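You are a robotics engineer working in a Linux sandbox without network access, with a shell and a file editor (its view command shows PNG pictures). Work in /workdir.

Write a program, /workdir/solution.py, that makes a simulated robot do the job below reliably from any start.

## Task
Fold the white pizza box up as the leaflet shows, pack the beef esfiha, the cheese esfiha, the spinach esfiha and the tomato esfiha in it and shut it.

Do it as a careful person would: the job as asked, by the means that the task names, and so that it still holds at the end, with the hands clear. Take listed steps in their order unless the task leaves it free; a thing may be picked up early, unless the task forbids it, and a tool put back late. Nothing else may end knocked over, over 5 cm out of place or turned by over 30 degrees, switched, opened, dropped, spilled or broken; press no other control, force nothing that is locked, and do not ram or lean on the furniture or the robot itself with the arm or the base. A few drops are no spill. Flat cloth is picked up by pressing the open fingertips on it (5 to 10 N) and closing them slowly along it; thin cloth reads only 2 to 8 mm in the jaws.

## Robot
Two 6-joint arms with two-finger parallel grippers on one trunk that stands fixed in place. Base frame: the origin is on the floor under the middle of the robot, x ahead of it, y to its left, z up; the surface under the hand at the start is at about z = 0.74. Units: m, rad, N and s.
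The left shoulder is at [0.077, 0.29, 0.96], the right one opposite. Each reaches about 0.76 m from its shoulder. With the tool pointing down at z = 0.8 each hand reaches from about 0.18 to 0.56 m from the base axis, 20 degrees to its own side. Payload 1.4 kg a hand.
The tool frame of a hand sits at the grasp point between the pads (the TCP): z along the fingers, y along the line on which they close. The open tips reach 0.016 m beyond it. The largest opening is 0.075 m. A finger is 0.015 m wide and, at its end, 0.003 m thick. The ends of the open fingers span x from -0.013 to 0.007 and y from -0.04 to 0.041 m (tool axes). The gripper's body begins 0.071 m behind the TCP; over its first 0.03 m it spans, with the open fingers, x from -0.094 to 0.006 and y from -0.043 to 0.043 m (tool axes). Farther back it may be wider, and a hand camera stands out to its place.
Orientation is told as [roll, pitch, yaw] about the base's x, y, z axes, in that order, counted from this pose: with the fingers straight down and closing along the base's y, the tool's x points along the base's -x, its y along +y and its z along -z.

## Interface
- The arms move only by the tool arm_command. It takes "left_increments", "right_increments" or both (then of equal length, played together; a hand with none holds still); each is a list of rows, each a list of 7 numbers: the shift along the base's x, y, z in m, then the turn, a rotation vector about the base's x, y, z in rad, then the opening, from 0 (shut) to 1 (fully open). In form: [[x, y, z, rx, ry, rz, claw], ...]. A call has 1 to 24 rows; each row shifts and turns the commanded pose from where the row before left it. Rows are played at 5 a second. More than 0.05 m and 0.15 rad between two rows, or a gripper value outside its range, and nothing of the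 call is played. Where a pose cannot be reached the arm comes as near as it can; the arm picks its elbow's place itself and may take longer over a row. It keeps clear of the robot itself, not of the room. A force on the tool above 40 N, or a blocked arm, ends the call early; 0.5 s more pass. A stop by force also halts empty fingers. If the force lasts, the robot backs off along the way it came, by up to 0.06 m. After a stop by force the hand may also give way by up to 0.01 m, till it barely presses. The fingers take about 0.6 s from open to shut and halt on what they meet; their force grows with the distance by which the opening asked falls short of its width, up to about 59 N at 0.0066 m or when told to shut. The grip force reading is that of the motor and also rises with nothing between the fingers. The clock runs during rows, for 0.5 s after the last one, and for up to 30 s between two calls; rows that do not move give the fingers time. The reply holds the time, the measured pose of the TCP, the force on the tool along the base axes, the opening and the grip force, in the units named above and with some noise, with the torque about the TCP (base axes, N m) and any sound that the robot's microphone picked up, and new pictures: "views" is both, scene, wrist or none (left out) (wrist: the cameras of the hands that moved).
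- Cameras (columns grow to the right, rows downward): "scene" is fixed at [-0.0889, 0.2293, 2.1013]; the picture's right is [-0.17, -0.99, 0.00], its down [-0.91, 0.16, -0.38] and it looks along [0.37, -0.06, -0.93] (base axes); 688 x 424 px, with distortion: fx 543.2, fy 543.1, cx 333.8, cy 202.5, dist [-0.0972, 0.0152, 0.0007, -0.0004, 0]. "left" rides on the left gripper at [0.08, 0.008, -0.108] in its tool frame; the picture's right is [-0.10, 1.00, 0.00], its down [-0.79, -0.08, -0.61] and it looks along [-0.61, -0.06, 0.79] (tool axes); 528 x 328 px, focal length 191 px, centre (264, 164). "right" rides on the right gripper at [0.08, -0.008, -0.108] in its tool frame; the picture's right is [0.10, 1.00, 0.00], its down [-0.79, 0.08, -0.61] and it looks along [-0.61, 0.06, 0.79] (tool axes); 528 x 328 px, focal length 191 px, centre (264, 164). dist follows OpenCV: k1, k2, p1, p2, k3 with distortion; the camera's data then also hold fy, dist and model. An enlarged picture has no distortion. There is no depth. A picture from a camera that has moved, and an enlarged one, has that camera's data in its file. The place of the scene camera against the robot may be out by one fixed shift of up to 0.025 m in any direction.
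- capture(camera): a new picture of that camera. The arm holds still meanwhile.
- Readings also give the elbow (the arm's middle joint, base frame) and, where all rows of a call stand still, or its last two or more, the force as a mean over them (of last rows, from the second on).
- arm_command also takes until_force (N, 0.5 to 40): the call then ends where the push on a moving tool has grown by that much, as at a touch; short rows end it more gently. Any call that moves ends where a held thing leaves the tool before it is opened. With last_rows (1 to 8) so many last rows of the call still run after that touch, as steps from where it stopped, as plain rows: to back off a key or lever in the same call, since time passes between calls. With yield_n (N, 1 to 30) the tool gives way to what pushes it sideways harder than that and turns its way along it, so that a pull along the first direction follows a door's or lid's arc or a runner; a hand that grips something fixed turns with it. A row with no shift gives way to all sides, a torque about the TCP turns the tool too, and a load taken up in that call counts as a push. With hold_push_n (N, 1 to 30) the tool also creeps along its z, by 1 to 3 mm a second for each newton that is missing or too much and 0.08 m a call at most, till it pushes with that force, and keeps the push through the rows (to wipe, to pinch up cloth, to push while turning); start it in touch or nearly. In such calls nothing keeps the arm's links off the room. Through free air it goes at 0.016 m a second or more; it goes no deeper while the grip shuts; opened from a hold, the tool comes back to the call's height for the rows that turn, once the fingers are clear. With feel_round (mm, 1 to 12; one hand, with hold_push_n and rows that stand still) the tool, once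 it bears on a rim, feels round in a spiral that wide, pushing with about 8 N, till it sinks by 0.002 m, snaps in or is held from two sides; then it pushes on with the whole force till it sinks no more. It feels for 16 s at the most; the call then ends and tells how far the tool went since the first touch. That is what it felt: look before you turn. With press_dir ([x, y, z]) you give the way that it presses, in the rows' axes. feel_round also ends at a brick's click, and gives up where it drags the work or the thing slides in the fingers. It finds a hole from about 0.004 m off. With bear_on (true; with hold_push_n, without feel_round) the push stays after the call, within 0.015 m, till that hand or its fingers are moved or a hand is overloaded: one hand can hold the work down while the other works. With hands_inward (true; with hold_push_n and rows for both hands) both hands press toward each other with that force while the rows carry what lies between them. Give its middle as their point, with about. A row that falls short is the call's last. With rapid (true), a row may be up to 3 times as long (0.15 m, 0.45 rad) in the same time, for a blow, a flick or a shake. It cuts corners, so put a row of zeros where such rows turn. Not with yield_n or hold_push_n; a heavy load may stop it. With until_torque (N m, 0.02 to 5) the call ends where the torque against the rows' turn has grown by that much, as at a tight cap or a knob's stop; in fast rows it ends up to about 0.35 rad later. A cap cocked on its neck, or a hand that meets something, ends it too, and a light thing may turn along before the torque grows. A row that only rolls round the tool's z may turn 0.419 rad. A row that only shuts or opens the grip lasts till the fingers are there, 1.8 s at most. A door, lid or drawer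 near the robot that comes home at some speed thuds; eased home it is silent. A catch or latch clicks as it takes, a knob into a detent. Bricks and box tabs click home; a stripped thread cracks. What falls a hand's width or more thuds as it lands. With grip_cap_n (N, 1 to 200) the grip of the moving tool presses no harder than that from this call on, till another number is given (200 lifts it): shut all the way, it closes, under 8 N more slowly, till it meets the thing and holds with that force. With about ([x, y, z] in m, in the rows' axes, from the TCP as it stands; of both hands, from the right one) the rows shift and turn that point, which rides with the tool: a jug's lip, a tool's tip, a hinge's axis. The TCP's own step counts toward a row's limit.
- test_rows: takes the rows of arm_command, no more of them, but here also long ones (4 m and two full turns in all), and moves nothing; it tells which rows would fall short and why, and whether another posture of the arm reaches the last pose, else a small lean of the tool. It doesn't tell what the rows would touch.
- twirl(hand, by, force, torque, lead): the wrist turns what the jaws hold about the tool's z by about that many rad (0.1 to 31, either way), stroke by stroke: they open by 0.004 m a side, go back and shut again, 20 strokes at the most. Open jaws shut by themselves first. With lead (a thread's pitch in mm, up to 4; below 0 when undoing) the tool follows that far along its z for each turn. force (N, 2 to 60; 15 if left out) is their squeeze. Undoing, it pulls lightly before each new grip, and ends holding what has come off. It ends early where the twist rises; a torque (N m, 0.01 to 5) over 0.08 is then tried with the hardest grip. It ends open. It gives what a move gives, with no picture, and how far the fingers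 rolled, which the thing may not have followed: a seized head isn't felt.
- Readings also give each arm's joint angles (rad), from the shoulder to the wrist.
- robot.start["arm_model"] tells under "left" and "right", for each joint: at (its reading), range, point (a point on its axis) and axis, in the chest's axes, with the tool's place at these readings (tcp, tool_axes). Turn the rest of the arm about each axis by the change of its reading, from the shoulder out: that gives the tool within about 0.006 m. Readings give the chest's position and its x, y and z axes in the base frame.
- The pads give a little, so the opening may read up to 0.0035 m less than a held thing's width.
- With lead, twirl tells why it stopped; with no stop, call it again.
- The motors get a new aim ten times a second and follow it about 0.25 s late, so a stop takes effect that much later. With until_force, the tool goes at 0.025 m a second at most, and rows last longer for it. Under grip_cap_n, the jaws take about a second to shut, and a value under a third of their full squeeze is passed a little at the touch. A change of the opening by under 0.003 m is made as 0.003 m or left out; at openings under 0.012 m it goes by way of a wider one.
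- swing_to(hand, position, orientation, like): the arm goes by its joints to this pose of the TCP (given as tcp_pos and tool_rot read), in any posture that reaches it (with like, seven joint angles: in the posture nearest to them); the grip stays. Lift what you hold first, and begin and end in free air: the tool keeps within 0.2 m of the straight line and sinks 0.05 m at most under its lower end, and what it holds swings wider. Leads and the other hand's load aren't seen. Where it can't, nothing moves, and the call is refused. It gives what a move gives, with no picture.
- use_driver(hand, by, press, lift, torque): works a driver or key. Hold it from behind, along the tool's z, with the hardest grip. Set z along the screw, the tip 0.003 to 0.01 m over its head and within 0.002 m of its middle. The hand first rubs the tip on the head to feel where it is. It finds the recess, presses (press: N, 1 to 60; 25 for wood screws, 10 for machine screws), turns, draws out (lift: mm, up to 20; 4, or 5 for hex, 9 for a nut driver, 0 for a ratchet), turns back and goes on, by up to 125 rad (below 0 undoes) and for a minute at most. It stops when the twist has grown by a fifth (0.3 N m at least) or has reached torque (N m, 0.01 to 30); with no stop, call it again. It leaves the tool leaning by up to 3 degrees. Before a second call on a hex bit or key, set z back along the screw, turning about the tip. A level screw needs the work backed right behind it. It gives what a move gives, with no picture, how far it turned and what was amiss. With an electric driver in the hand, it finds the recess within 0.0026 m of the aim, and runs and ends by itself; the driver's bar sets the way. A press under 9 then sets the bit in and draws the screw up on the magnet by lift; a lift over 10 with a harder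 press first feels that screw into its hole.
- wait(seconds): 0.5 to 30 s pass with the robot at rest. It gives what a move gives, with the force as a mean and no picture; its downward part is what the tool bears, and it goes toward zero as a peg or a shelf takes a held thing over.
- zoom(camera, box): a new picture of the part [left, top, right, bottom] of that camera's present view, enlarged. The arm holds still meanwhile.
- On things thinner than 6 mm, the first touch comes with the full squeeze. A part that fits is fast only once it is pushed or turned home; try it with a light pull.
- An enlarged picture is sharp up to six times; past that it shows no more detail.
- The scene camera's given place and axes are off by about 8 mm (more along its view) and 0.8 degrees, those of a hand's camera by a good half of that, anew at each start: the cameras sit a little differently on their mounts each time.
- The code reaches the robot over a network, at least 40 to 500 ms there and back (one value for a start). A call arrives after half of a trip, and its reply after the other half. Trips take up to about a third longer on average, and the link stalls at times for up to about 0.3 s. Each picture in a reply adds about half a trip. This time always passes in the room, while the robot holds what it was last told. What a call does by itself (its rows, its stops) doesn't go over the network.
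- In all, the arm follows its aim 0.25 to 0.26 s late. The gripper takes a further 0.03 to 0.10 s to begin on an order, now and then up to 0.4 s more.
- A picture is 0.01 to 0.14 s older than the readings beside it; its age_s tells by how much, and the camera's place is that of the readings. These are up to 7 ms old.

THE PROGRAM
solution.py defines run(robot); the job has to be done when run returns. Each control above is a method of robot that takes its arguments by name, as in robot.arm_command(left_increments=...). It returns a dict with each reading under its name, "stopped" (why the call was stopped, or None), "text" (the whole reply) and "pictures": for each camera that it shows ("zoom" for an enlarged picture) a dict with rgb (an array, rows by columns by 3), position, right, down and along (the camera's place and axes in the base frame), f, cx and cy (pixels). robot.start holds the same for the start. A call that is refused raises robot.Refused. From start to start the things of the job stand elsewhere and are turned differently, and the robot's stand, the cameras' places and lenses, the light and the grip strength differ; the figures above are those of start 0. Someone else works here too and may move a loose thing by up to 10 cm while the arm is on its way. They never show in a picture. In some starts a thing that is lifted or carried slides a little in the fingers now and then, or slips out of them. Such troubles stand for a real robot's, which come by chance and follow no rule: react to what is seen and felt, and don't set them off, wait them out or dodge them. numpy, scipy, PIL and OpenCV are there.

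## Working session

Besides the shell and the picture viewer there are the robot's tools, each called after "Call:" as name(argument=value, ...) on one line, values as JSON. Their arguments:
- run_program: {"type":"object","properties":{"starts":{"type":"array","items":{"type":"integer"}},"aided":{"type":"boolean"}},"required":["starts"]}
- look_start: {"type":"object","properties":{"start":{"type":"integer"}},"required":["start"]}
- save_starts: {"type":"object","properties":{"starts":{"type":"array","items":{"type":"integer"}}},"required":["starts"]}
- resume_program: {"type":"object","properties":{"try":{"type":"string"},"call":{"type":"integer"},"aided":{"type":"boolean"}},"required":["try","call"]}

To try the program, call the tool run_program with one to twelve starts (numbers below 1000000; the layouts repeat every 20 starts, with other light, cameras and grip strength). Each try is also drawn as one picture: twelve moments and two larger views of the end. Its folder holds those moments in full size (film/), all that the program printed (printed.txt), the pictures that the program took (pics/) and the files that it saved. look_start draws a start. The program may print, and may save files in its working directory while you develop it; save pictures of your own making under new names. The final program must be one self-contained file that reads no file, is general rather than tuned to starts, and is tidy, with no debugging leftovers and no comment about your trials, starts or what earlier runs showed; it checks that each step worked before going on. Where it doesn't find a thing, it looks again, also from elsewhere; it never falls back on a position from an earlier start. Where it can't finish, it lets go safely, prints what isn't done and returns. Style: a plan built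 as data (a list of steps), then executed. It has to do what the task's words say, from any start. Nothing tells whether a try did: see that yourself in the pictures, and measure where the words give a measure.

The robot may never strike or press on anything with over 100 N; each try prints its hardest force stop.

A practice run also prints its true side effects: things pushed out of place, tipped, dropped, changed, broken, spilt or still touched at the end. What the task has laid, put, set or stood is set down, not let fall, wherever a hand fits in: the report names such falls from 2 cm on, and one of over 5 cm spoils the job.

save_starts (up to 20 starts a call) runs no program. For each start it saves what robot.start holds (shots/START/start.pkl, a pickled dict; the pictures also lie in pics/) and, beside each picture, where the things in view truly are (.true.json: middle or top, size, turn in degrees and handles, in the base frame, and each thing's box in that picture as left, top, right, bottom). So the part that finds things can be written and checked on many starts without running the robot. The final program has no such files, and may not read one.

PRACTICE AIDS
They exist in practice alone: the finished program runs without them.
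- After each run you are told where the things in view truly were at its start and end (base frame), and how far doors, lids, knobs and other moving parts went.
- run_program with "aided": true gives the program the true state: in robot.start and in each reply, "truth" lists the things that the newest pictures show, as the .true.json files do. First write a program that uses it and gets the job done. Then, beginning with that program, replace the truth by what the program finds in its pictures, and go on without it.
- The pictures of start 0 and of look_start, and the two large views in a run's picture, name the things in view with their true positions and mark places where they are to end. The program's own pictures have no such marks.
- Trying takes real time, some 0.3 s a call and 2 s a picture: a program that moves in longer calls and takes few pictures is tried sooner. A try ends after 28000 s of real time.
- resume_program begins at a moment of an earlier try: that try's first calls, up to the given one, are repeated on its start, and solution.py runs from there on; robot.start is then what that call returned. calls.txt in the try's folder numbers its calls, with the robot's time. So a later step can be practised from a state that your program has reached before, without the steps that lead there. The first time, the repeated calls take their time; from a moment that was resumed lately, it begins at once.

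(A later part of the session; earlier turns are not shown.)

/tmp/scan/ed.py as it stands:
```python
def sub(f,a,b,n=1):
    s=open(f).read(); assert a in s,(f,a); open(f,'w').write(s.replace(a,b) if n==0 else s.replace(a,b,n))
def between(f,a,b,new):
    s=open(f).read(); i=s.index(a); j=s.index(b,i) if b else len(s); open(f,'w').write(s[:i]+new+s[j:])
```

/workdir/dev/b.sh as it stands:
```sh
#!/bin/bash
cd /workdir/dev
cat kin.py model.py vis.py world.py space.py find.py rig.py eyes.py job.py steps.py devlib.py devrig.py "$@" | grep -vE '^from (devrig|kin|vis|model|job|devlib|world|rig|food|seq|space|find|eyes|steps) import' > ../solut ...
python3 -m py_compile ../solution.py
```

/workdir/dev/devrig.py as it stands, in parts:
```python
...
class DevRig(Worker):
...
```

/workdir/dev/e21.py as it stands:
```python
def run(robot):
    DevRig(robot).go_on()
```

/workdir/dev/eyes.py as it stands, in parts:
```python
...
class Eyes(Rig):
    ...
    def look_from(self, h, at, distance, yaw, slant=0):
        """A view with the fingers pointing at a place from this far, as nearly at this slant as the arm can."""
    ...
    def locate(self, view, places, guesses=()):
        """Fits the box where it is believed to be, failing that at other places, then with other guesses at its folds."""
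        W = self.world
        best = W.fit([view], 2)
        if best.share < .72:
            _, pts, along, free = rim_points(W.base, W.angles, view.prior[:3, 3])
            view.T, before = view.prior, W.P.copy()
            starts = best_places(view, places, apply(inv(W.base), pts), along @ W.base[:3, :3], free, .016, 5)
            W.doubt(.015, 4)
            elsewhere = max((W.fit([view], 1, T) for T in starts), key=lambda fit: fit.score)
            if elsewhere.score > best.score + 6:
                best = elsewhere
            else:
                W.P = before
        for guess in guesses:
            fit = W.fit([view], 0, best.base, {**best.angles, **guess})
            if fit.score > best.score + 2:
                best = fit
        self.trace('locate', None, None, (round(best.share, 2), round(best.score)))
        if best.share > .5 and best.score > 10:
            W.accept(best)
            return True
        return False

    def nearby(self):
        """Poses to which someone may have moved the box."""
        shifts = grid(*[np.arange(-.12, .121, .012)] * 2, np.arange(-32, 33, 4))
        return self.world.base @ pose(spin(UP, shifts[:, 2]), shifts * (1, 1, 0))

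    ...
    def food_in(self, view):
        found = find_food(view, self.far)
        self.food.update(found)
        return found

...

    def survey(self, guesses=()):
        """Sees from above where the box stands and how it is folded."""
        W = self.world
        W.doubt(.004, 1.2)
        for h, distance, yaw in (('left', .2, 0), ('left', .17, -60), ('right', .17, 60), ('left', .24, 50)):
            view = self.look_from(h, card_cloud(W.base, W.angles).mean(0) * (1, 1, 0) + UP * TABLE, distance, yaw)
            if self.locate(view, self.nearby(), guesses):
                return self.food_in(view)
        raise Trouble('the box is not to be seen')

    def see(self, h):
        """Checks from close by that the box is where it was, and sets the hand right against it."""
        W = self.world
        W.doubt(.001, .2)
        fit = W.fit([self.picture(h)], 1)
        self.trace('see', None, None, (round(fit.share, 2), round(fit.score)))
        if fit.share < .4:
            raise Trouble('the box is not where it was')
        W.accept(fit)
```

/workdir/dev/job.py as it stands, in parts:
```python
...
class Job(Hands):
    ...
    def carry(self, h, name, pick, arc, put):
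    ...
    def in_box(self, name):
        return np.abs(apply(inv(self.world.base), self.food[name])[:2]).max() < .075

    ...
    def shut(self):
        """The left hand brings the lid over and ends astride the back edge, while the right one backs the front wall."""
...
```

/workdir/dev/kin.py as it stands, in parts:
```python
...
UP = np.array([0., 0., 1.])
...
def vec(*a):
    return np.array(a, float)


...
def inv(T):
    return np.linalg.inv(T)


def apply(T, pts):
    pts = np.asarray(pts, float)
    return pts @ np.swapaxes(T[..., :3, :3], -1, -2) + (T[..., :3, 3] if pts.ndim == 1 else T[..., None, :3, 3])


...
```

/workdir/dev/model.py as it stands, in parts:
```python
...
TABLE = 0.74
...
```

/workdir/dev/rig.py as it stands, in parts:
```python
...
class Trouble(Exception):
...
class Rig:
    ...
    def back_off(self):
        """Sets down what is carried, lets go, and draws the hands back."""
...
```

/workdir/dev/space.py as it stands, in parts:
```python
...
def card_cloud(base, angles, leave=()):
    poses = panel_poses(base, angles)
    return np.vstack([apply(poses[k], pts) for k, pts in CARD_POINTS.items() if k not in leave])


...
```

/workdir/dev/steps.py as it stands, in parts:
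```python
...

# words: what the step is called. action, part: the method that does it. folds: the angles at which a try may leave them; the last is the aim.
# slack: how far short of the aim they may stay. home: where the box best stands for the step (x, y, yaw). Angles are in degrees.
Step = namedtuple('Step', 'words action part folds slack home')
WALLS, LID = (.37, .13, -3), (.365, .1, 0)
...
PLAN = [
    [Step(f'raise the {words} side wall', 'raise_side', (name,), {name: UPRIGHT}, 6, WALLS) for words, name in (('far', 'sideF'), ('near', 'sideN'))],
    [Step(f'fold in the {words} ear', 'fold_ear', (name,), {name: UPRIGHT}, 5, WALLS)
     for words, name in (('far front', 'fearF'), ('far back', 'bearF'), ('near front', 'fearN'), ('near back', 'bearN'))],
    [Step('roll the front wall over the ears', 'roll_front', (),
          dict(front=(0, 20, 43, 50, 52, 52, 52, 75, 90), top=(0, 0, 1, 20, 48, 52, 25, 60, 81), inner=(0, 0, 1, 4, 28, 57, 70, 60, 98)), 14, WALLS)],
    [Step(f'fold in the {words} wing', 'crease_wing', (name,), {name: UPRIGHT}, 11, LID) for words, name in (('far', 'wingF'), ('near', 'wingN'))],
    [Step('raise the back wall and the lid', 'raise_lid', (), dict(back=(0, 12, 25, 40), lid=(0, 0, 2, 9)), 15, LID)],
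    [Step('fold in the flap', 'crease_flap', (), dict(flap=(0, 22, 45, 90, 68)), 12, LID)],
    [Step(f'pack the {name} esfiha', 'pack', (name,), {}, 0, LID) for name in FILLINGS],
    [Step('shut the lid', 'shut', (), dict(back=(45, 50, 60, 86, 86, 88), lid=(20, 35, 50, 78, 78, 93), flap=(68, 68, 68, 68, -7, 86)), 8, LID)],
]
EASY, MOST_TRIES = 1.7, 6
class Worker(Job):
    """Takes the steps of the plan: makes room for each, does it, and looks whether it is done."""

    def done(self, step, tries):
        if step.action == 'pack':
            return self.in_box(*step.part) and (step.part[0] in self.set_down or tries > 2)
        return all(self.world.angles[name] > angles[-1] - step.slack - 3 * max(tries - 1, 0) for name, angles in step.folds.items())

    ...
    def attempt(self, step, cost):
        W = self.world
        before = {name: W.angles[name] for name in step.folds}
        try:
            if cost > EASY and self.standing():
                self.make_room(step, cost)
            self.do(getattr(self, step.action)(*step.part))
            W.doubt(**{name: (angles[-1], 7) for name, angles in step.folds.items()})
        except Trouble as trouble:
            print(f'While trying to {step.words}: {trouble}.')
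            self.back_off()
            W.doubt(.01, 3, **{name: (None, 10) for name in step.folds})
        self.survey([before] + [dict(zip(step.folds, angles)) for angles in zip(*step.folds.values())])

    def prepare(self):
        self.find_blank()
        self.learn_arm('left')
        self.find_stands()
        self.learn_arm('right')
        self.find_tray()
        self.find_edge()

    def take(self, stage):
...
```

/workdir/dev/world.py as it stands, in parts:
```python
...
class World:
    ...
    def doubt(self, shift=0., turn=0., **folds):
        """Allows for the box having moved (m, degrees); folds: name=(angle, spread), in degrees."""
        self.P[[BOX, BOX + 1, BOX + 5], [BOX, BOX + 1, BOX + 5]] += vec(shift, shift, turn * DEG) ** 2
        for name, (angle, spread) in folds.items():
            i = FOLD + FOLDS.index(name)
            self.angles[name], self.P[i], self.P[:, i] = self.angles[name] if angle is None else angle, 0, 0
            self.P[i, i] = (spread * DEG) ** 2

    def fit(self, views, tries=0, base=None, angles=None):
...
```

View /tmp/a.png

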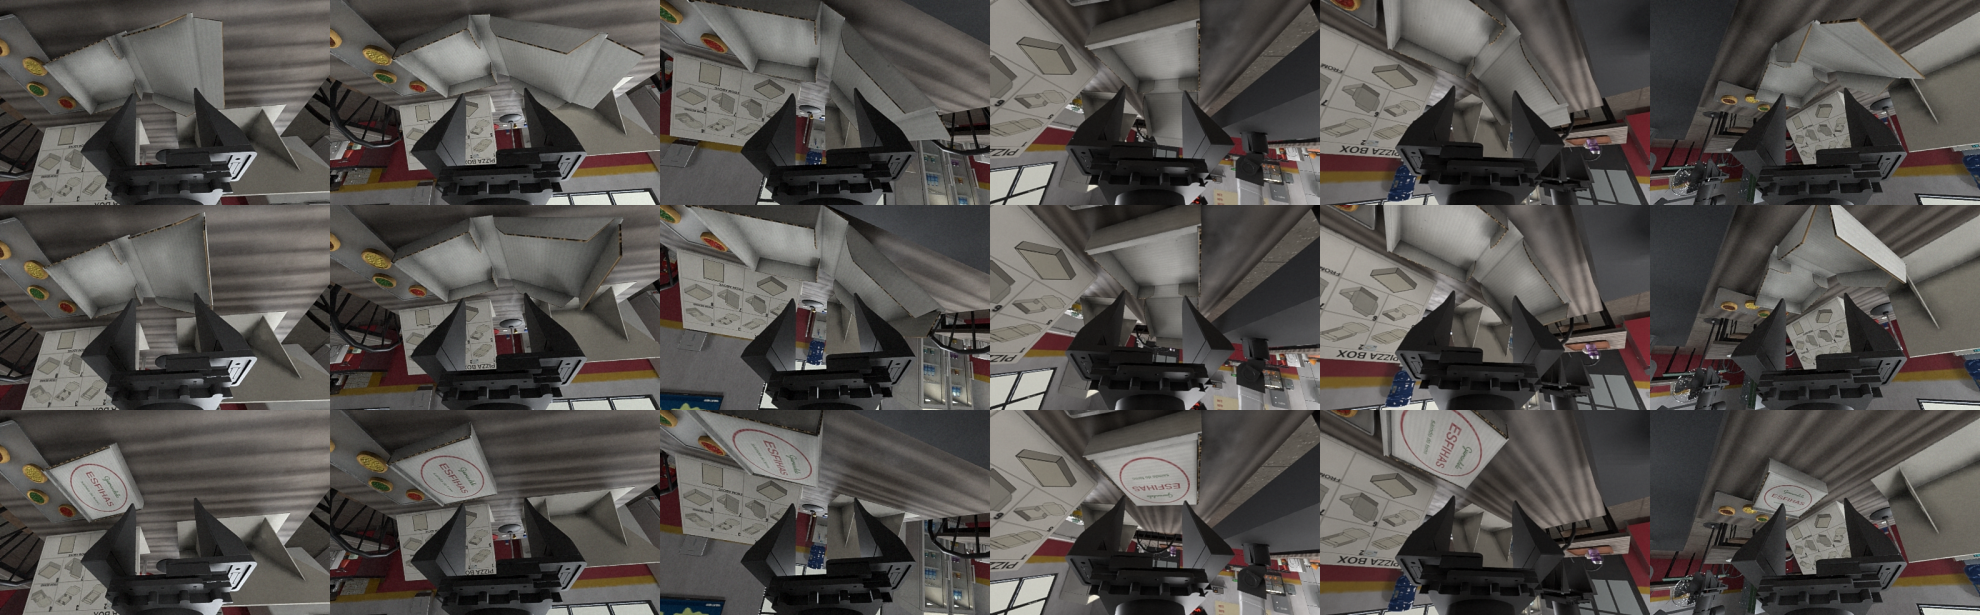

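```bash
cd /workdir/dev; cat > p4.py <<'E'
from ed import *
between('eyes.py',"    def survey(","    def see(",'''    def survey(self, guesses=(), slant=0):
        """Sees where the box stands and how it is folded: from above, or aslant to see how high the lid is."""
        W = self.world
        W.doubt(.004, 1.2)
        at = apply(W.base, vec(0, .12, .06)) if slant else card_cloud(W.base, W.angles).mean(0) * (1, 1, 0) + UP * TABLE
        for h, distance, yaw in (('left', .2, 0), ('left', .17, -60), ('right', .17, 60), ('left', .24, 50)):
            view = self.look_from(h, at, distance, yaw, slant)
            if self.locate(view, self.nearby(), guesses):
                return self.food_in(view)
        raise Trouble('the box is not to be seen')

''')
sub('eyes.py',"fit = W.fit([view], 0, best.base, {**best.angles, **guess})","fit = W.fit([view], int(best.share < .66), best.base, {**best.angles, **guess})")
between('steps.py',"# words: what","Step = namedtuple",'''# words: what the step is called. action, part: the method that does it. folds: the angles at which a try may leave them; the last is the aim.
# slack: how far short of its aim the first fold may stay. home: where the box best stands for the step (x, y, yaw). Angles are in degrees.
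''')
sub('steps.py',"dict(front=(0, 20, 43, 50, 52, 52, 52, 75, 90), top=(0, 0, 1, 20, 48, 52, 25, 60, 81), inner=(0, 0, 1, 4, 28, 57, 70, 60, 98))","dict(inner=(0, 0, 1, 4, 28, 57, 70, 60, 98), top=(0, 0, 1, 20, 48, 52, 25, 60, 81), front=(0, 20, 43, 50, 52, 52, 52, 75, 90))")
sub('steps.py',"dict(back=(0, 12, 25, 40), lid=(0, 0, 2, 9)), 15, LID)","dict(back=(0, 12, 25, 35), lid=(0, 0, 2, 9)), 12, LID)")
sub('steps.py',"dict(flap=(0, 22, 45, 90, 68)), 12, LID)","dict(flap=(0, 0, 22, 45, 68, 68, 68), back=(10, 22, 30, 26, 14, 36, 26)), 12, LID)")
sub('steps.py',"dict(back=(45, 50, 60, 86, 86, 88), lid=(20, 35, 50, 78, 78, 93), flap=(68, 68, 68, 68, -7, 86)), 8, LID)","\n          dict(lid=(9, 9, 15, 30, 45, 58, 78, 78, 94), back=(15, 35, 45, 47, 52, 58, 86, 86, 88), flap=(68, 68, 68, 68, 68, 72, 68, -7, 86)), 7, LID)")
sub('steps.py',"'shut', (), \n","'shut', (),\n")
sub('steps.py',"        return all(self.world.angles[name] > angles[-1] - step.slack - 3 * max(tries - 1, 0) for name, angles in step.folds.items())",
"        name, angles = next(iter(step.folds.items()))\n        return self.world.angles[name] > angles[-1] - step.slack - min(3 * max(tries - 1, 0), 6)")
sub('steps.py',"for angles in zip(*step.folds.values())])","for angles in zip(*step.folds.values())], 24 * ('back' in step.folds))")
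E
python3 p4.py; sed -n 8,22p steps.py | cut -c1-200; cat t47.py; ./b.sh e21.py; timeout 500 python3 t47.py 14 | tail -32 | cut -c1-150
```

```text
# Stages follow each other; the steps of one stage may go in any order.
PLAN = [
    [Step(f'raise the {words} side wall', 'raise_side', (name,), {name: UPRIGHT}, 6, WALLS) for words, name in (('far', 'sideF'), ('near', 'sideN'))],
    [Step(f'fold in the {words} ear', 'fold_ear', (name,), {name: UPRIGHT}, 5, WALLS)
     for words, name in (('far front', 'fearF'), ('far back', 'bearF'), ('near front', 'fearN'), ('near back', 'bearN'))],
    [Step('roll the front wall over the ears', 'roll_front', (),
          dict(inner=(0, 0, 1, 4, 28, 57, 70, 60, 98), top=(0, 0, 1, 20, 48, 52, 25, 60, 81), front=(0, 20, 43, 50, 52, 52, 52, 75, 90)), 14, WALLS)],
    [Step(f'fold in the {words} wing', 'crease_wing', (name,), {name: UPRIGHT}, 11, LID) for words, name in (('far', 'wingF'), ('near', 'wingN'))],
    [Step('raise the back wall and the lid', 'raise_lid', (), dict(back=(0, 12, 25, 35), lid=(0, 0, 2, 9)), 12, LID)],
    [Step('fold in the flap', 'crease_flap', (), dict(flap=(0, 0, 22, 45, 68, 68, 68), back=(10, 22, 30, 26, 14, 36, 26)), 12, LID)],
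    [Step(f'pack the {name} esfiha', 'pack', (name,), {}, 0, LID) for name in FILLINGS],
    [Step('shut the lid', 'shut', (),
          dict(lid=(9, 9, 15, 30, 45, 58, 78, 78, 94), back=(15, 35, 45, 47, 52, 58, 86, 86, 88), flap=(68, 68, 68, 68, 68, 72, 68, -7, 86)), 7, LID)],
]
EASY, MOST_TRIES = 1.7, 6
from dry import *
from t42 import truth
import sys
E=[.205,.155,.155,.305,.155,.255,.305,.205,.255,.255,.355,.305,.305,.155,.255,.255,.305,.155,.205,.255]
def setup(s):
    A=Dry(Fake(s)); T=things(truth(s)); A.world.base=true_box(truth(s)); A.near,A.far=E[s],E[s]+.39
    A.food={k:vec(*T[k+' esfiha']['centre'][:2],FOOD_FLOOR) for k in FILLINGS if k+' esfiha' in T}
    if 'esfiha tray' in T: t=T['esfiha tray']; A.tray=box_pose(*t['centre'][:2],(t['yaw']+90)*DEG)
    A.world.see_tips=lambda *a: True
    return A
if __name__=='__main__':
  for s in map(int,sys.argv[1:]):
    print('#########',s); A=setup(s); A.mute+=('pinched','gripped','shift','scoop')
    try: A.learn_arm('left'); A.learn_arm('right')
    except Trouble as e: print('calib',e)
    A.go_on(0)
47 plan ('left', [1.11, 30.0], array([  0.,   0.,  20., 164.]), array([   1.8, -176.6])) 
While trying to fold in the far front ear: the card is not between the fingers.
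51 BACK OFF the card is not between the fingers
57 box [420. 145. -16.]  
== fold in the far front ear 1.1 15s
57 plan ('left', [1.3, 30.0], array([  0.,   0.,  20., 164.]), array([   1.8, -176.6])) 
While trying to fold in the far front ear: the card is not between the fingers.
61 BACK OFF the card is not between the fingers
67 box [420. 145. -16.]  
== fold in the far front ear 1.1 18s
67 plan ('left', [1.29, 30.0], array([  0.,   0.,  20., 164.]), array([   1.8, -176.6])) 
While trying to fold in the far front ear: the card is not between the fingers.
71 BACK OFF the card is not between the fingers
77 box [420. 145. -16.]  
== fold in the far front ear 3.1 22s
77 plan (0.07, 'left', 'sideN', array([0., 0., 0.])) 
85 box [370. 140. -14.]  
85 plan ('right', [1.76, 1.05], array([  0.,   0., -10., 144.]), array([ 4.7, 57.2])) 
While trying to fold in the far front ear: the card is not between the fingers.
89 BACK OFF the card is not between the fingers
95 box [370. 140. -14.]  
== fold in the far front ear 0.8 34s
95 plan ('right', [1.23, 0.92], array([  0., -12., -10., 144.]), array([-3.2, 53.5])) 
While trying to fold in the far front ear: the card is not between the fingers.
99 BACK OFF the card is not between the fingers
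105 box [370. 140. -14.]  
== fold in the far front ear 0.8 37s
105 plan ('right', [1.39, 1.07], array([  0.,   0.,   5., 144.]), array([ 4.7, 57.2])) 
While trying to fold in the far front ear: the card is not between the fingers.
109 BACK OFF the card is not between the fingers
115 box [370. 140. -14.]  
GAVE UP 6 tries to fold in the far front ear have failed
```

```bash
cd /workdir/dev; cat dry.py | cut -c1-220
```

```text
from devrig import *
class Fake:
    def __init__(s,n): s.start=pickle.load(open(f'/workdir/shots/{n}/start.pkl','rb'))
class Dry(DevRig):
    loud=True
    """No robot: the arms do just what they are told."""
    def call(s,name,**kw):
        s.n+=1
        for h in HANDS: s.world.q[h]=s.world.chain[h].solve(s.aim[h])[0]; s.world.read[h]=s.aim[h].copy()
        s.reply={}; s.last={**s.last,'right_opening':.054}; return {'stopped':None,'text':'','pictures':{'zoom':None}}
    def feel(s,*a): pass
    def prise(s,*a): pass
    def see(s,*a): pass
    def picture(s,h): pass
    def locate(s,*a): return True
    def food_in(s,v): return s.food
    def mark(s,name): s.p('==',name,'%.0fs'%(time.time()-s.t0))
    def save(s): pass
```

```bash
cd /workdir/dev; cat > p5.py <<'E'
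from ed import *
sub('dry.py',"'right_opening':.054}","'right_opening':.054 if s.packing else .0022,'left_opening':.0022}")
sub('dry.py',"    loud=True\n","    loud=True; packing=False\n    def carry(s,*a):\n        s.packing=True; DevRig.carry(s,*a); s.packing=False\n")
sub('job.py',"        return np.abs(apply(inv(self.world.base), self.food[name])[:2]).max() < .075","        return name in self.food and np.abs(apply(inv(self.world.base), self.food[name])[:2]).max() < .075")
sub('steps.py',"def done(self, step, tries):","def done(self, step, tries=0):")
E
python3 p5.py
cat > main.py <<'E'


def run(robot):
    worker, stages = Worker(robot), list(PLAN)
    try:
        worker.prepare()
        while stages:
            worker.take(stages[0])
            stages.pop(0)
        print('The box is folded, packed and shut.')
    except Trouble as trouble:
        worker.back_off()
        print(f'Stopped: {trouble}. Not done:', '; '.join(step.words for stage in stages for step in stage if not worker.done(step)))
E
./b.sh e21.py; (timeout 550 python3 t47.py 14 15 16 > /tmp/d1.txt &  timeout 550 python3 t47.py 18 19 6 > /tmp/d2.txt; wait); grep -E "####|GAVE|BACK|== end|Error|calib" /tmp/d1.txt /tmp/d2.txt | cut -c1-150
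```

```text
/tmp/d1.txt:######### 14
/tmp/d1.txt:== end 56s
/tmp/d1.txt:######### 15
/tmp/d1.txt:== end 68s
/tmp/d1.txt:######### 16
/tmp/d1.txt:== end 67s
/tmp/d2.txt:######### 18
/tmp/d2.txt:== end 74s
/tmp/d2.txt:######### 19
/tmp/d2.txt:== end 62s
/tmp/d2.txt:######### 6
/tmp/d2.txt:== end 58s
```

Call:
run_program(starts=[34,35,36,38,39,20,21,26,31,23,28,37], aided=true)

```text
start 34: the program ran to its end; ended at 1125 s after 593 calls; force stops 0; side effects: none; picture: runs/076_start34/film.png
truly, at the start (base frame, m): white pizza box middle [0.42, 0.145, 0.741], turned -15.0 degrees; beef esfiha middle [0.377, -0.262, 0.752], turned -71.0 degrees; white pizza box inside top [0.421, 0.147, 0.743], turned -15.0 degrees; cheese esfiha middle [0.423, -0.187, 0.752], turned -1.0 degrees; spinach esfiha middle [0.506, -0.217, 0.752], turned 69.0 degrees; tomato esfiha middle [0.552, -0.142, 0.752], turned 139.0 degrees; white pizza box left front ear middle [0.276, 0.058, 0.741], turned to -0.0 degrees (shut 90.0, open 0.0); esfiha tray middle [0.465, -0.202, 0.744], turned -71.0 degrees; white pizza box left side middle [0.309, 0.176, 0.741], turned to 0.0 degrees (shut 90.0, open 0.0); white pizza box front wall middle [0.388, 0.029, 0.741], turned to -0.0 degrees (shut 90.0, open 0.0); white pizza box wall top middle [0.381, 0.003, 0.741], turned to -0.0 degrees (shut 90.0, open 0.0); white pizza box inner wall middle [0.374, -0.023, 0.741], turned to 0.0 degrees (shut 90.0, open 0.0); white pizza box left back ear middle [0.341, 0.292, 0.741], turned to 0.0 degrees (shut 90.0, open 0.0); white pizza box right front ear middle [0.499, -0.003, 0.741], turned to -0.0 degrees (shut 90.0, open 0.0); white pizza box back wall middle [0.452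, 0.262, 0.741], turned to -0.0 degrees (shut 90.0, open 0.0); white pizza box right side middle [0.532, 0.115, 0.741], turned to 0.0 degrees (shut 90.0, open 0.0)
truly, at the end (base frame, m): white pizza box middle [0.37, 0.083, 0.741], turned -8.0 degrees; white pizza box inside top [0.37, 0.085, 0.743], turned -8.0 degrees; white pizza box left lid wing middle [0.284, 0.1, 0.767], turned to 89.1 degrees (shut 90.0, open 0.0); white pizza box left side middle [0.279, 0.096, 0.766], turned to 89.5 degrees (shut 90.0, open 0.0); white pizza box back wall middle [0.384, 0.179, 0.766], turned to 88.2 degrees (shut 90.0, open 0.0); white pizza box lid middle [0.371, 0.089, 0.786], turned to 93.8 degrees (shut 90.0, open 0.0); white pizza box right back ear middle [0.447, 0.166, 0.766], turned to 90.1 degrees (shut 90.0, open 0.0); white pizza box wall top middle [0.356, -0.009, 0.79], turned to 79.0 degrees (shut 90.0, open 0.0); white pizza box right lid wing middle [0.455, 0.074, 0.767], turned to 93.3 degrees (shut 90.0, open 0.0); white pizza box inner wall middle [0.356, -0.006, 0.767], turned to 100.0 degrees (shut 90.0, open 0.0); white pizza box right side middle [0.46, 0.07, 0.766], turned to 89.5 degrees (shut 90.0, open 0.0); white pizza box front wall middle [0.355, -0.013, 0.766], turned to 89.5 degrees (shut 90.0, open 0.0); esfiha tray middle [0.465, -0.202, 0.744], turned -71.0 degrees
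truly, parts that move: white pizza box left front ear turns from 90 (shut) to 0 (open) degrees: -0 at the start, -27.2 to 160.9 on the way, 89.6 at the end; white pizza box left side turns from 90 (shut) to 0 (open) degrees: 0 at the start, 0 to 145.9 on the way, 89.5 at the end; white pizza box front wall turns from 90 (shut) to 0 (open) degrees: -0 at the start, -0.1 to 91.3 on the way, 89.5 at the end; white pizza box wall top turns from 90 (shut) to 0 (open) degrees: -0 at the start, -0.3 to 97.4 on the way, 79 at the end; white pizza box inner wall turns from 90 (shut) to 0 (open) degrees: 0 at the start, 0 to 109.4 on the way, 100 at the end; white pizza box left back ear turns from 90 (shut) to 0 (open) degrees: 0 at the start, -27.1 to 163.1 on the way, 90.1 at the end; white pizza box right front ear turns from 90 (shut) to 0 (open) degrees: -0 at the start, -25.7 to 150.7 on the way, 89.6 at the end; white pizza box back wall turns from 90 (shut) to 0 (open) degrees: -0 at the start, -0.7 to 90.5 on the way, 88.2 at the end
TIME 1399 cpu 149 sim 1125 {'arm_command': 969, 'wait': 131, 'capture': 52, 'zoom': 2}

start 35: the program ran to its end; ended at 1179 s after 621 calls; force stops 0; side effects: none; picture: runs/076_start35/film.png
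truly, at the start (base frame, m): white pizza box middle [0.414, 0.112, 0.741], turned -13.0 degrees; beef esfiha middle [0.56, -0.2, 0.752], turned 90.0 degrees; white pizza box inside top [0.415, 0.114, 0.743], turned -13.0 degrees; cheese esfiha middle [0.492, -0.257, 0.752], turned 160.0 degrees; spinach esfiha middle [0.424, -0.201, 0.752], turned -130.0 degrees; tomato esfiha middle [0.356, -0.258, 0.752], turned -60.0 degrees; white pizza box left side middle [0.302, 0.138, 0.741], turned to 0.0 degrees (shut 90.0, open 0.0); white pizza box left front ear middle [0.275, 0.019, 0.741], turned to -0.0 degrees (shut 90.0, open 0.0); white pizza box front wall middle [0.387, -0.005, 0.741], turned to -0.0 degrees (shut 90.0, open 0.0); white pizza box wall top middle [0.381, -0.032, 0.741], turned to -0.0 degrees (shut 90.0, open 0.0); white pizza box inner wall middle [0.375, -0.058, 0.741], turned to 0.0 degrees (shut 90.0, open 0.0); esfiha tray middle [0.458, -0.229, 0.744], turned 90.0 degrees; white pizza box left back ear middle [0.329, 0.255, 0.741], turned to 0.0 degrees (shut 90.0, open 0.0); white pizza box back wall middle [0.441, 0.23, 0.741], turned to -0.0 degrees (shut 90.0, open 0.0); white pizza box right side middle [0.527, 0.086, 0.741], turned to 0.0 degrees (shut 90.0, open 0.0); white pizza box right front ear middle [0.5, -0.033, 0.741], turned to -0.0 degrees (shut 90.0, open 0.0)
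truly, at the end (base frame, m): white pizza box middle [0.368, 0.056, 0.741], turned -7.0 degrees; white pizza box inside top [0.368, 0.058, 0.743], turned -7.0 degrees; white pizza box left lid wing middle [0.281, 0.071, 0.771], turned to 88.5 degrees (shut 90.0, open 0.0); white pizza box left side middle [0.277, 0.067, 0.766], turned to 89.4 degrees (shut 90.0, open 0.0); white pizza box lid middle [0.369, 0.063, 0.79], turned to 92.4 degrees (shut 90.0, open 0.0); white pizza box back wall middle [0.38, 0.153, 0.766], turned to 87.5 degrees (shut 90.0, open 0.0); white pizza box right back ear middle [0.443, 0.14, 0.766], turned to 90.3 degrees (shut 90.0, open 0.0); white pizza box wall top middle [0.356, -0.037, 0.79], turned to 80.0 degrees (shut 90.0, open 0.0); white pizza box lid flap middle [0.357, -0.029, 0.77], turned to 87.2 degrees (shut 90.0, open 0.0); white pizza box inner wall middle [0.357, -0.033, 0.767], turned to 99.0 degrees (shut 90.0, open 0.0); white pizza box right side middle [0.459, 0.045, 0.766], turned to 89.4 degrees (shut 90.0, open 0.0); white pizza box front wall middle [0.356, -0.04, 0.766], turned to 89.5 degrees (shut 90.0, open 0.0); esfiha tray middle [0.458, -0.229, 0.744], turned 90.0 degrees
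truly, parts that move: white pizza box left side turns from 90 (shut) to 0 (open) degrees: 0 at the start, 0 to 145.7 on the way, 89.4 at the end; white pizza box left front ear turns from 90 (shut) to 0 (open) degrees: -0 at the start, -26.6 to 160.9 on the way, 89.6 at the end; white pizza box front wall turns from 90 (shut) to 0 (open) degrees: -0 at the start, -0.9 to 91.2 on the way, 89.5 at the end; white pizza box wall top turns from 90 (shut) to 0 (open) degrees: -0 at the start, -0.3 to 97.2 on the way, 80 at the end; white pizza box inner wall turns from 90 (shut) to 0 (open) degrees: 0 at the start, 0 to 109.3 on the way, 99 at the end; white pizza box left back ear turns from 90 (shut) to 0 (open) degrees: 0 at the start, -26.6 to 163.4 on the way, 90.2 at the end; white pizza box back wall turns from 90 (shut) to 0 (open) degrees: -0 at the start, -0.8 to 90.5 on the way, 87.5 at the end; white pizza box right side turns from 90 (shut) to 0 (open) degrees: 0 at the start, 0 to 144.5 on the way, 89.4 at the end
While trying to fold in the near wing: the edge slipped off the finger.
TIME 1395 cpu 143 sim 1179 {'arm_command': 983, 'wait': 138, 'capture': 47, 'zoom': 2}

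start 36: the program ran to its end; ended at 1150 s after 597 calls; force stops 0; side effects: none; picture: runs/076_start36/film.png
truly, at the start (base frame, m): white pizza box middle [0.456, 0.131, 0.741], turned 23.0 degrees; beef esfiha middle [0.613, -0.131, 0.752], turned 93.0 degrees; white pizza box inside top [0.456, 0.133, 0.743], turned 23.0 degrees; cheese esfiha middle [0.548, -0.19, 0.752], turned 163.0 degrees; spinach esfiha middle [0.477, -0.138, 0.752], turned -127.0 degrees; tomato esfiha middle [0.412, -0.197, 0.752], turned -57.0 degrees; white pizza box left back ear middle [0.303, 0.198, 0.741], turned to 0.0 degrees (shut 90.0, open 0.0); white pizza box left side middle [0.349, 0.087, 0.741], turned to 0.0 degrees (shut 90.0, open 0.0); white pizza box back wall middle [0.41, 0.243, 0.741], turned to -0.0 degrees (shut 90.0, open 0.0); white pizza box left lid wing middle [0.266, 0.311, 0.741], turned to 0.0 degrees (shut 90.0, open 0.0); white pizza box lid middle [0.365, 0.349, 0.741], turned to -0.0 degrees (shut 90.0, open 0.0); white pizza box left front ear middle [0.397, -0.026, 0.741], turned to -0.0 degrees (shut 90.0, open 0.0); white pizza box right back ear middle [0.516, 0.287, 0.741], turned to 0.0 degrees (shut 90.0, open 0.0); white pizza box front wall middle [0.503, 0.02, 0.741], turned to -0.0 degrees (shut 90.0, open 0.0); white pizza box right side middle [0.563, 0.176, 0.741], turned to 0.0 degrees (shut 90.0, open 0.0); white pizza box wall top middle [0.513, -0.005, 0.741], turned to -0.0 degrees (shut 90.0, open 0.0)
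truly, at the end (base frame, m): white pizza box middle [0.392, 0.093, 0.741], turned -13.0 degrees; white pizza box inside top [0.392, 0.095, 0.743], turned -13.0 degrees; white pizza box back wall middle [0.414, 0.188, 0.766], turned to 87.7 degrees (shut 90.0, open 0.0); white pizza box left lid wing middle [0.308, 0.117, 0.768], turned to 89.3 degrees (shut 90.0, open 0.0); white pizza box left side middle [0.302, 0.114, 0.766], turned to 89.5 degrees (shut 90.0, open 0.0); white pizza box lid middle [0.393, 0.1, 0.787], turned to 93.8 degrees (shut 90.0, open 0.0); white pizza box wall top middle [0.37, 0.002, 0.79], turned to 80.1 degrees (shut 90.0, open 0.0); white pizza box lid flap middle [0.372, 0.01, 0.765], turned to 86.0 degrees (shut 90.0, open 0.0); white pizza box right side middle [0.481, 0.072, 0.766], turned to 89.5 degrees (shut 90.0, open 0.0); white pizza box inner wall middle [0.371, 0.006, 0.767], turned to 99.0 degrees (shut 90.0, open 0.0); white pizza box front wall middle [0.369, -0.001, 0.766], turned to 89.5 degrees (shut 90.0, open 0.0); white pizza box right front ear middle [0.431, -0.012, 0.766], turned to 89.6 degrees (shut 90.0, open 0.0); esfiha tray middle [0.512, -0.164, 0.744], turned 93.0 degrees
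truly, parts that move: white pizza box left back ear turns from 90 (shut) to 0 (open) degrees: 0 at the start, -24.9 to 147 on the way, 89.4 at the end; white pizza box left side turns from 90 (shut) to 0 (open) degrees: 0 at the start, 0 to 145.1 on the way, 89.5 at the end; white pizza box back wall turns from 90 (shut) to 0 (open) degrees: -0 at the start, -5 to 90.5 on the way, 87.7 at the end; white pizza box left lid wing turns from 90 (shut) to 0 (open) degrees: 0 at the start, 0 to 162 on the way, 89.3 at the end; white pizza box lid turns from 90 (shut) to 0 (open) degrees: -0 at the start, -0.2 to 93.8 on the way, 93.8 at the end; white pizza box left front ear turns from 90 (shut) to 0 (open) degrees: -0 at the start, -25 to 161.7 on the way, 89.6 at the end; white pizza box right back ear turns from 90 (shut) to 0 (open) degrees: 0 at the start, -27.4 to 145.8 on the way, 89.4 at the end; white pizza box front wall turns from 90 (shut) to 0 (open) degrees: -0 at the start, -4.4 to 91.5 on the way, 89.5 at the end
TIME 1475 cpu 153 sim 1150 {'arm_command': 1069, 'wait': 143, 'capture': 54, 'zoom': 2}

start 38: the program ran to its end; ended at 1175 s after 620 calls; force stops 0; side effects: none; picture: runs/076_start38/film.png
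truly, at the start (base frame, m): white pizza box middle [0.421, 0.049, 0.741], turned -6.0 degrees; beef esfiha middle [0.299, -0.26, 0.752], turned -102.0 degrees; white pizza box inside top [0.421, 0.05, 0.743], turned -6.0 degrees; cheese esfiha middle [0.377, -0.219, 0.752], turned -32.0 degrees; spinach esfiha middle [0.433, -0.288, 0.752], turned 38.0 degrees; tomato esfiha middle [0.511, -0.247, 0.752], turned 108.0 degrees; white pizza box left side middle [0.306, 0.061, 0.741], turned to 0.0 degrees (shut 90.0, open 0.0); white pizza box left front ear middle [0.294, -0.061, 0.741], turned to -0.0 degrees (shut 90.0, open 0.0); white pizza box left back ear middle [0.318, 0.18, 0.741], turned to 0.0 degrees (shut 90.0, open 0.0); esfiha tray middle [0.405, -0.253, 0.744], turned -102.0 degrees; white pizza box front wall middle [0.409, -0.071, 0.741], turned to -0.0 degrees (shut 90.0, open 0.0); white pizza box wall top middle [0.406, -0.099, 0.741], turned to -0.0 degrees (shut 90.0, open 0.0); white pizza box back wall middle [0.433, 0.169, 0.741], turned to -0.0 degrees (shut 90.0, open 0.0); white pizza box inner wall middle [0.403, -0.125, 0.741], turned to 0.0 degrees (shut 90.0, open 0.0); white pizza box left lid wing middle [0.34, 0.298, 0.741], turned to 0.0 degrees (shut 90.0, open 0.0); white pizza box right side middle [0.536, 0.037, 0.741], turned to 0.0 degrees (shut 90.0, open 0.0)
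truly, at the end (base frame, m): white pizza box middle [0.354, 0.106, 0.741], turned 1.0 degrees; white pizza box inside top [0.354, 0.108, 0.743], turned 1.0 degrees; white pizza box left back ear middle [0.288, 0.199, 0.766], turned to 89.7 degrees (shut 90.0, open 0.0); white pizza box back wall middle [0.352, 0.203, 0.766], turned to 88.4 degrees (shut 90.0, open 0.0); white pizza box left lid wing middle [0.267, 0.109, 0.767], turned to 90.0 degrees (shut 90.0, open 0.0); white pizza box lid middle [0.354, 0.112, 0.786], turned to 93.6 degrees (shut 90.0, open 0.0); white pizza box left side middle [0.262, 0.105, 0.766], turned to 89.5 degrees (shut 90.0, open 0.0); esfiha tray middle [0.405, -0.253, 0.744], turned -102.0 degrees; white pizza box wall top middle [0.355, 0.013, 0.79], turned to 79.4 degrees (shut 90.0, open 0.0); white pizza box right side middle [0.445, 0.107, 0.766], turned to 89.5 degrees (shut 90.0, open 0.0); white pizza box lid flap middle [0.355, 0.021, 0.763], turned to 86.3 degrees (shut 90.0, open 0.0); white pizza box inner wall middle [0.355, 0.016, 0.767], turned to 99.6 degrees (shut 90.0, open 0.0); white pizza box front wall middle [0.355, 0.009, 0.766], turned to 89.5 degrees (shut 90.0, open 0.0)
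truly, parts that move: white pizza box left side turns from 90 (shut) to 0 (open) degrees: 0 at the start, 0 to 145.9 on the way, 89.5 at the end; white pizza box left front ear turns from 90 (shut) to 0 (open) degrees: -0 at the start, -27.1 to 159.4 on the way, 89.6 at the end; white pizza box left back ear turns from 90 (shut) to 0 (open) degrees: 0 at the start, -27.1 to 163.5 on the way, 89.7 at the end; white pizza box front wall turns from 90 (shut) to 0 (open) degrees: -0 at the start, -4.4 to 91.4 on the way, 89.5 at the end; white pizza box wall top turns from 90 (shut) to 0 (open) degrees: -0 at the start, -0.4 to 97.9 on the way, 79.4 at the end; white pizza box back wall turns from 90 (shut) to 0 (open) degrees: -0 at the start, -0.8 to 90.5 on the way, 88.4 at the end; white pizza box inner wall turns from 90 (shut) to 0 (open) degrees: 0 at the start, 0 to 109.5 on the way, 99.6 at the end; white pizza box left lid wing turns from 90 (shut) to 0 (open) degrees: 0 at the start, 0 to 163.8 on the way, 90 at the end
TIME 1466 cpu 156 sim 1175 {'arm_command': 1023, 'wait': 132, 'capture': 52, 'zoom': 2}

start 39: the program ran to its end; ended at 809 s after 370 calls; force stops 0; side effects: none; picture: runs/076_start39/film.png
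truly, at the start (base frame, m): white pizza box middle [0.479, 0.188, 0.741], turned -5.0 degrees; beef esfiha middle [0.362, -0.235, 0.752], turned -87.0 degrees; white pizza box inside top [0.479, 0.19, 0.743], turned -5.0 degrees; cheese esfiha middle [0.427, -0.175, 0.752], turned -17.0 degrees; spinach esfiha middle [0.497, -0.228, 0.752], turned 53.0 degrees; tomato esfiha middle [0.563, -0.169, 0.752], turned 123.0 degrees; white pizza box left front ear middle [0.352, 0.077, 0.741], turned to -0.0 degrees (shut 90.0, open 0.0); esfiha tray middle [0.462, -0.202, 0.744], turned -87.0 degrees; white pizza box left side middle [0.364, 0.199, 0.741], turned to 0.0 degrees (shut 90.0, open 0.0); white pizza box wall top middle [0.465, 0.041, 0.741], turned to -0.0 degrees (shut 90.0, open 0.0); white pizza box front wall middle [0.467, 0.068, 0.741], turned to -0.0 degrees (shut 90.0, open 0.0); white pizza box inner wall middle [0.462, 0.014, 0.741], turned to 0.0 degrees (shut 90.0, open 0.0); white pizza box left back ear middle [0.375, 0.319, 0.741], turned to 0.0 degrees (shut 90.0, open 0.0); white pizza box right front ear middle [0.582, 0.055, 0.741], turned to -0.0 degrees (shut 90.0, open 0.0); white pizza box back wall middle [0.49, 0.309, 0.741], turned to -0.0 degrees (shut 90.0, open 0.0); white pizza box right side middle [0.594, 0.177, 0.741], turned to 0.0 degrees (shut 90.0, open 0.0)
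truly, at the end (base frame, m): white pizza box middle [0.376, 0.123, 0.742], turned 0.0 degrees; beef esfiha middle [0.362, -0.235, 0.752], turned -87.0 degrees; white pizza box inside top [0.376, 0.125, 0.743], turned 0.0 degrees; cheese esfiha middle [0.427, -0.175, 0.752], turned -17.0 degrees; spinach esfiha middle [0.497, -0.228, 0.752], turned 53.0 degrees; tomato esfiha middle [0.563, -0.169, 0.752], turned 123.0 degrees; white pizza box left back ear middle [0.31, 0.216, 0.767], turned to 89.3 degrees (shut 90.0, open 0.0); white pizza box right back ear middle [0.446, 0.219, 0.771], turned to 85.1 degrees (shut 90.0, open 0.0); white pizza box left side middle [0.284, 0.122, 0.766], turned to 87.3 degrees (shut 90.0, open 0.0); white pizza box back wall middle [0.375, 0.244, 0.741], turned to 0.0 degrees (shut 90.0, open 0.0); white pizza box right side middle [0.473, 0.124, 0.765], turned to 77.7 degrees (shut 90.0, open 0.0); white pizza box left front ear middle [0.313, 0.03, 0.767], turned to 90.3 degrees (shut 90.0, open 0.0); white pizza box lid middle [0.375, 0.359, 0.741], turned to 0.0 degrees (shut 90.0, open 0.0); white pizza box left lid wing middle [0.269, 0.362, 0.742], turned to 0.1 degrees (shut 90.0, open 0.0); white pizza box front wall middle [0.377, 0.002, 0.742], turned to -0.0 degrees (shut 90.0, open 0.0); white pizza box right lid wing middle [0.48, 0.363, 0.742], turned to 0.1 degrees (shut 90.0, open 0.0)
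truly, parts that move: white pizza box left front ear turns from 90 (shut) to 0 (open) degrees: -0 at the start, -28.3 to 163.3 on the way, 90.3 at the end; white pizza box left side turns from 90 (shut) to 0 (open) degrees: 0 at the start, 0 to 146.9 on the way, 87.3 at the end; white pizza box wall top turns from 90 (shut) to 0 (open) degrees: -0 at the start, -0 to 0.6 on the way, 0.5 at the end; white pizza box front wall turns from 90 (shut) to 0 (open) degrees: -0 at the start, -0.1 to 0.3 on the way, -0 at the end; white pizza box inner wall turns from 90 (shut) to 0 (open) degrees: 0 at the start, 0 to 0 on the way, 0 at the end; white pizza box left back ear turns from 90 (shut) to 0 (open) degrees: 0 at the start, -28.2 to 162.5 on the way, 89.3 at the end; white pizza box right front ear turns from 90 (shut) to 0 (open) degrees: -0 at the start, -30.8 to 0.3 on the way, -14.1 at the end; white pizza box back wall turns from 90 (shut) to 0 (open) degrees: -0 at the start, -0.4 to 0.5 on the way, 0 at the end
While trying to fold in the near back ear: the card is not between the fingers.
While trying to fold in the near back ear: the card is not between the fingers.
While trying to fold in the near back ear: the card is not between the fingers.
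While trying to fold in the near back ear: the card is not between the fingers.
While trying to fold in the near back ear: the card is not between the fingers.
GAVE UP 6 tries to fold in the near back ear have failed
TIME 1057 cpu 134 sim 809 {'arm_command': 647, 'wait': 105, 'capture': 44, 'zoom': 3}

start 20: the program ran to its end; ended at 1429 s after 625 calls; force stops 0; side effects: none; picture: runs/076_start20/film.png
truly, at the start (base frame, m): white pizza box middle [0.376, 0.246, 0.741], turned 3.0 degrees; beef esfiha middle [0.319, -0.226, 0.752], turned -78.0 degrees; white pizza box inside top [0.376, 0.248, 0.743], turned 3.0 degrees; cheese esfiha middle [0.374, -0.156, 0.752], turned -8.0 degrees; spinach esfiha middle [0.452, -0.197, 0.752], turned 62.0 degrees; tomato esfiha middle [0.506, -0.127, 0.752], turned 132.0 degrees; esfiha tray middle [0.413, -0.177, 0.744], turned -78.0 degrees; white pizza box left front ear middle [0.266, 0.119, 0.741], turned to -0.0 degrees (shut 90.0, open 0.0); white pizza box front wall middle [0.381, 0.126, 0.741], turned to -0.0 degrees (shut 90.0, open 0.0); white pizza box wall top middle [0.382, 0.098, 0.741], turned to -0.0 degrees (shut 90.0, open 0.0); white pizza box inner wall middle [0.384, 0.071, 0.741], turned to 0.0 degrees (shut 90.0, open 0.0); white pizza box left side middle [0.26, 0.241, 0.741], turned to 0.0 degrees (shut 90.0, open 0.0); white pizza box right front ear middle [0.497, 0.129, 0.741], turned to -0.0 degrees (shut 90.0, open 0.0); white pizza box right side middle [0.491, 0.251, 0.741], turned to 0.0 degrees (shut 90.0, open 0.0); white pizza box left back ear middle [0.255, 0.361, 0.741], turned to 0.0 degrees (shut 90.0, open 0.0); white pizza box back wall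 middle [0.37, 0.367, 0.741], turned to -0.0 degrees (shut 90.0, open 0.0)
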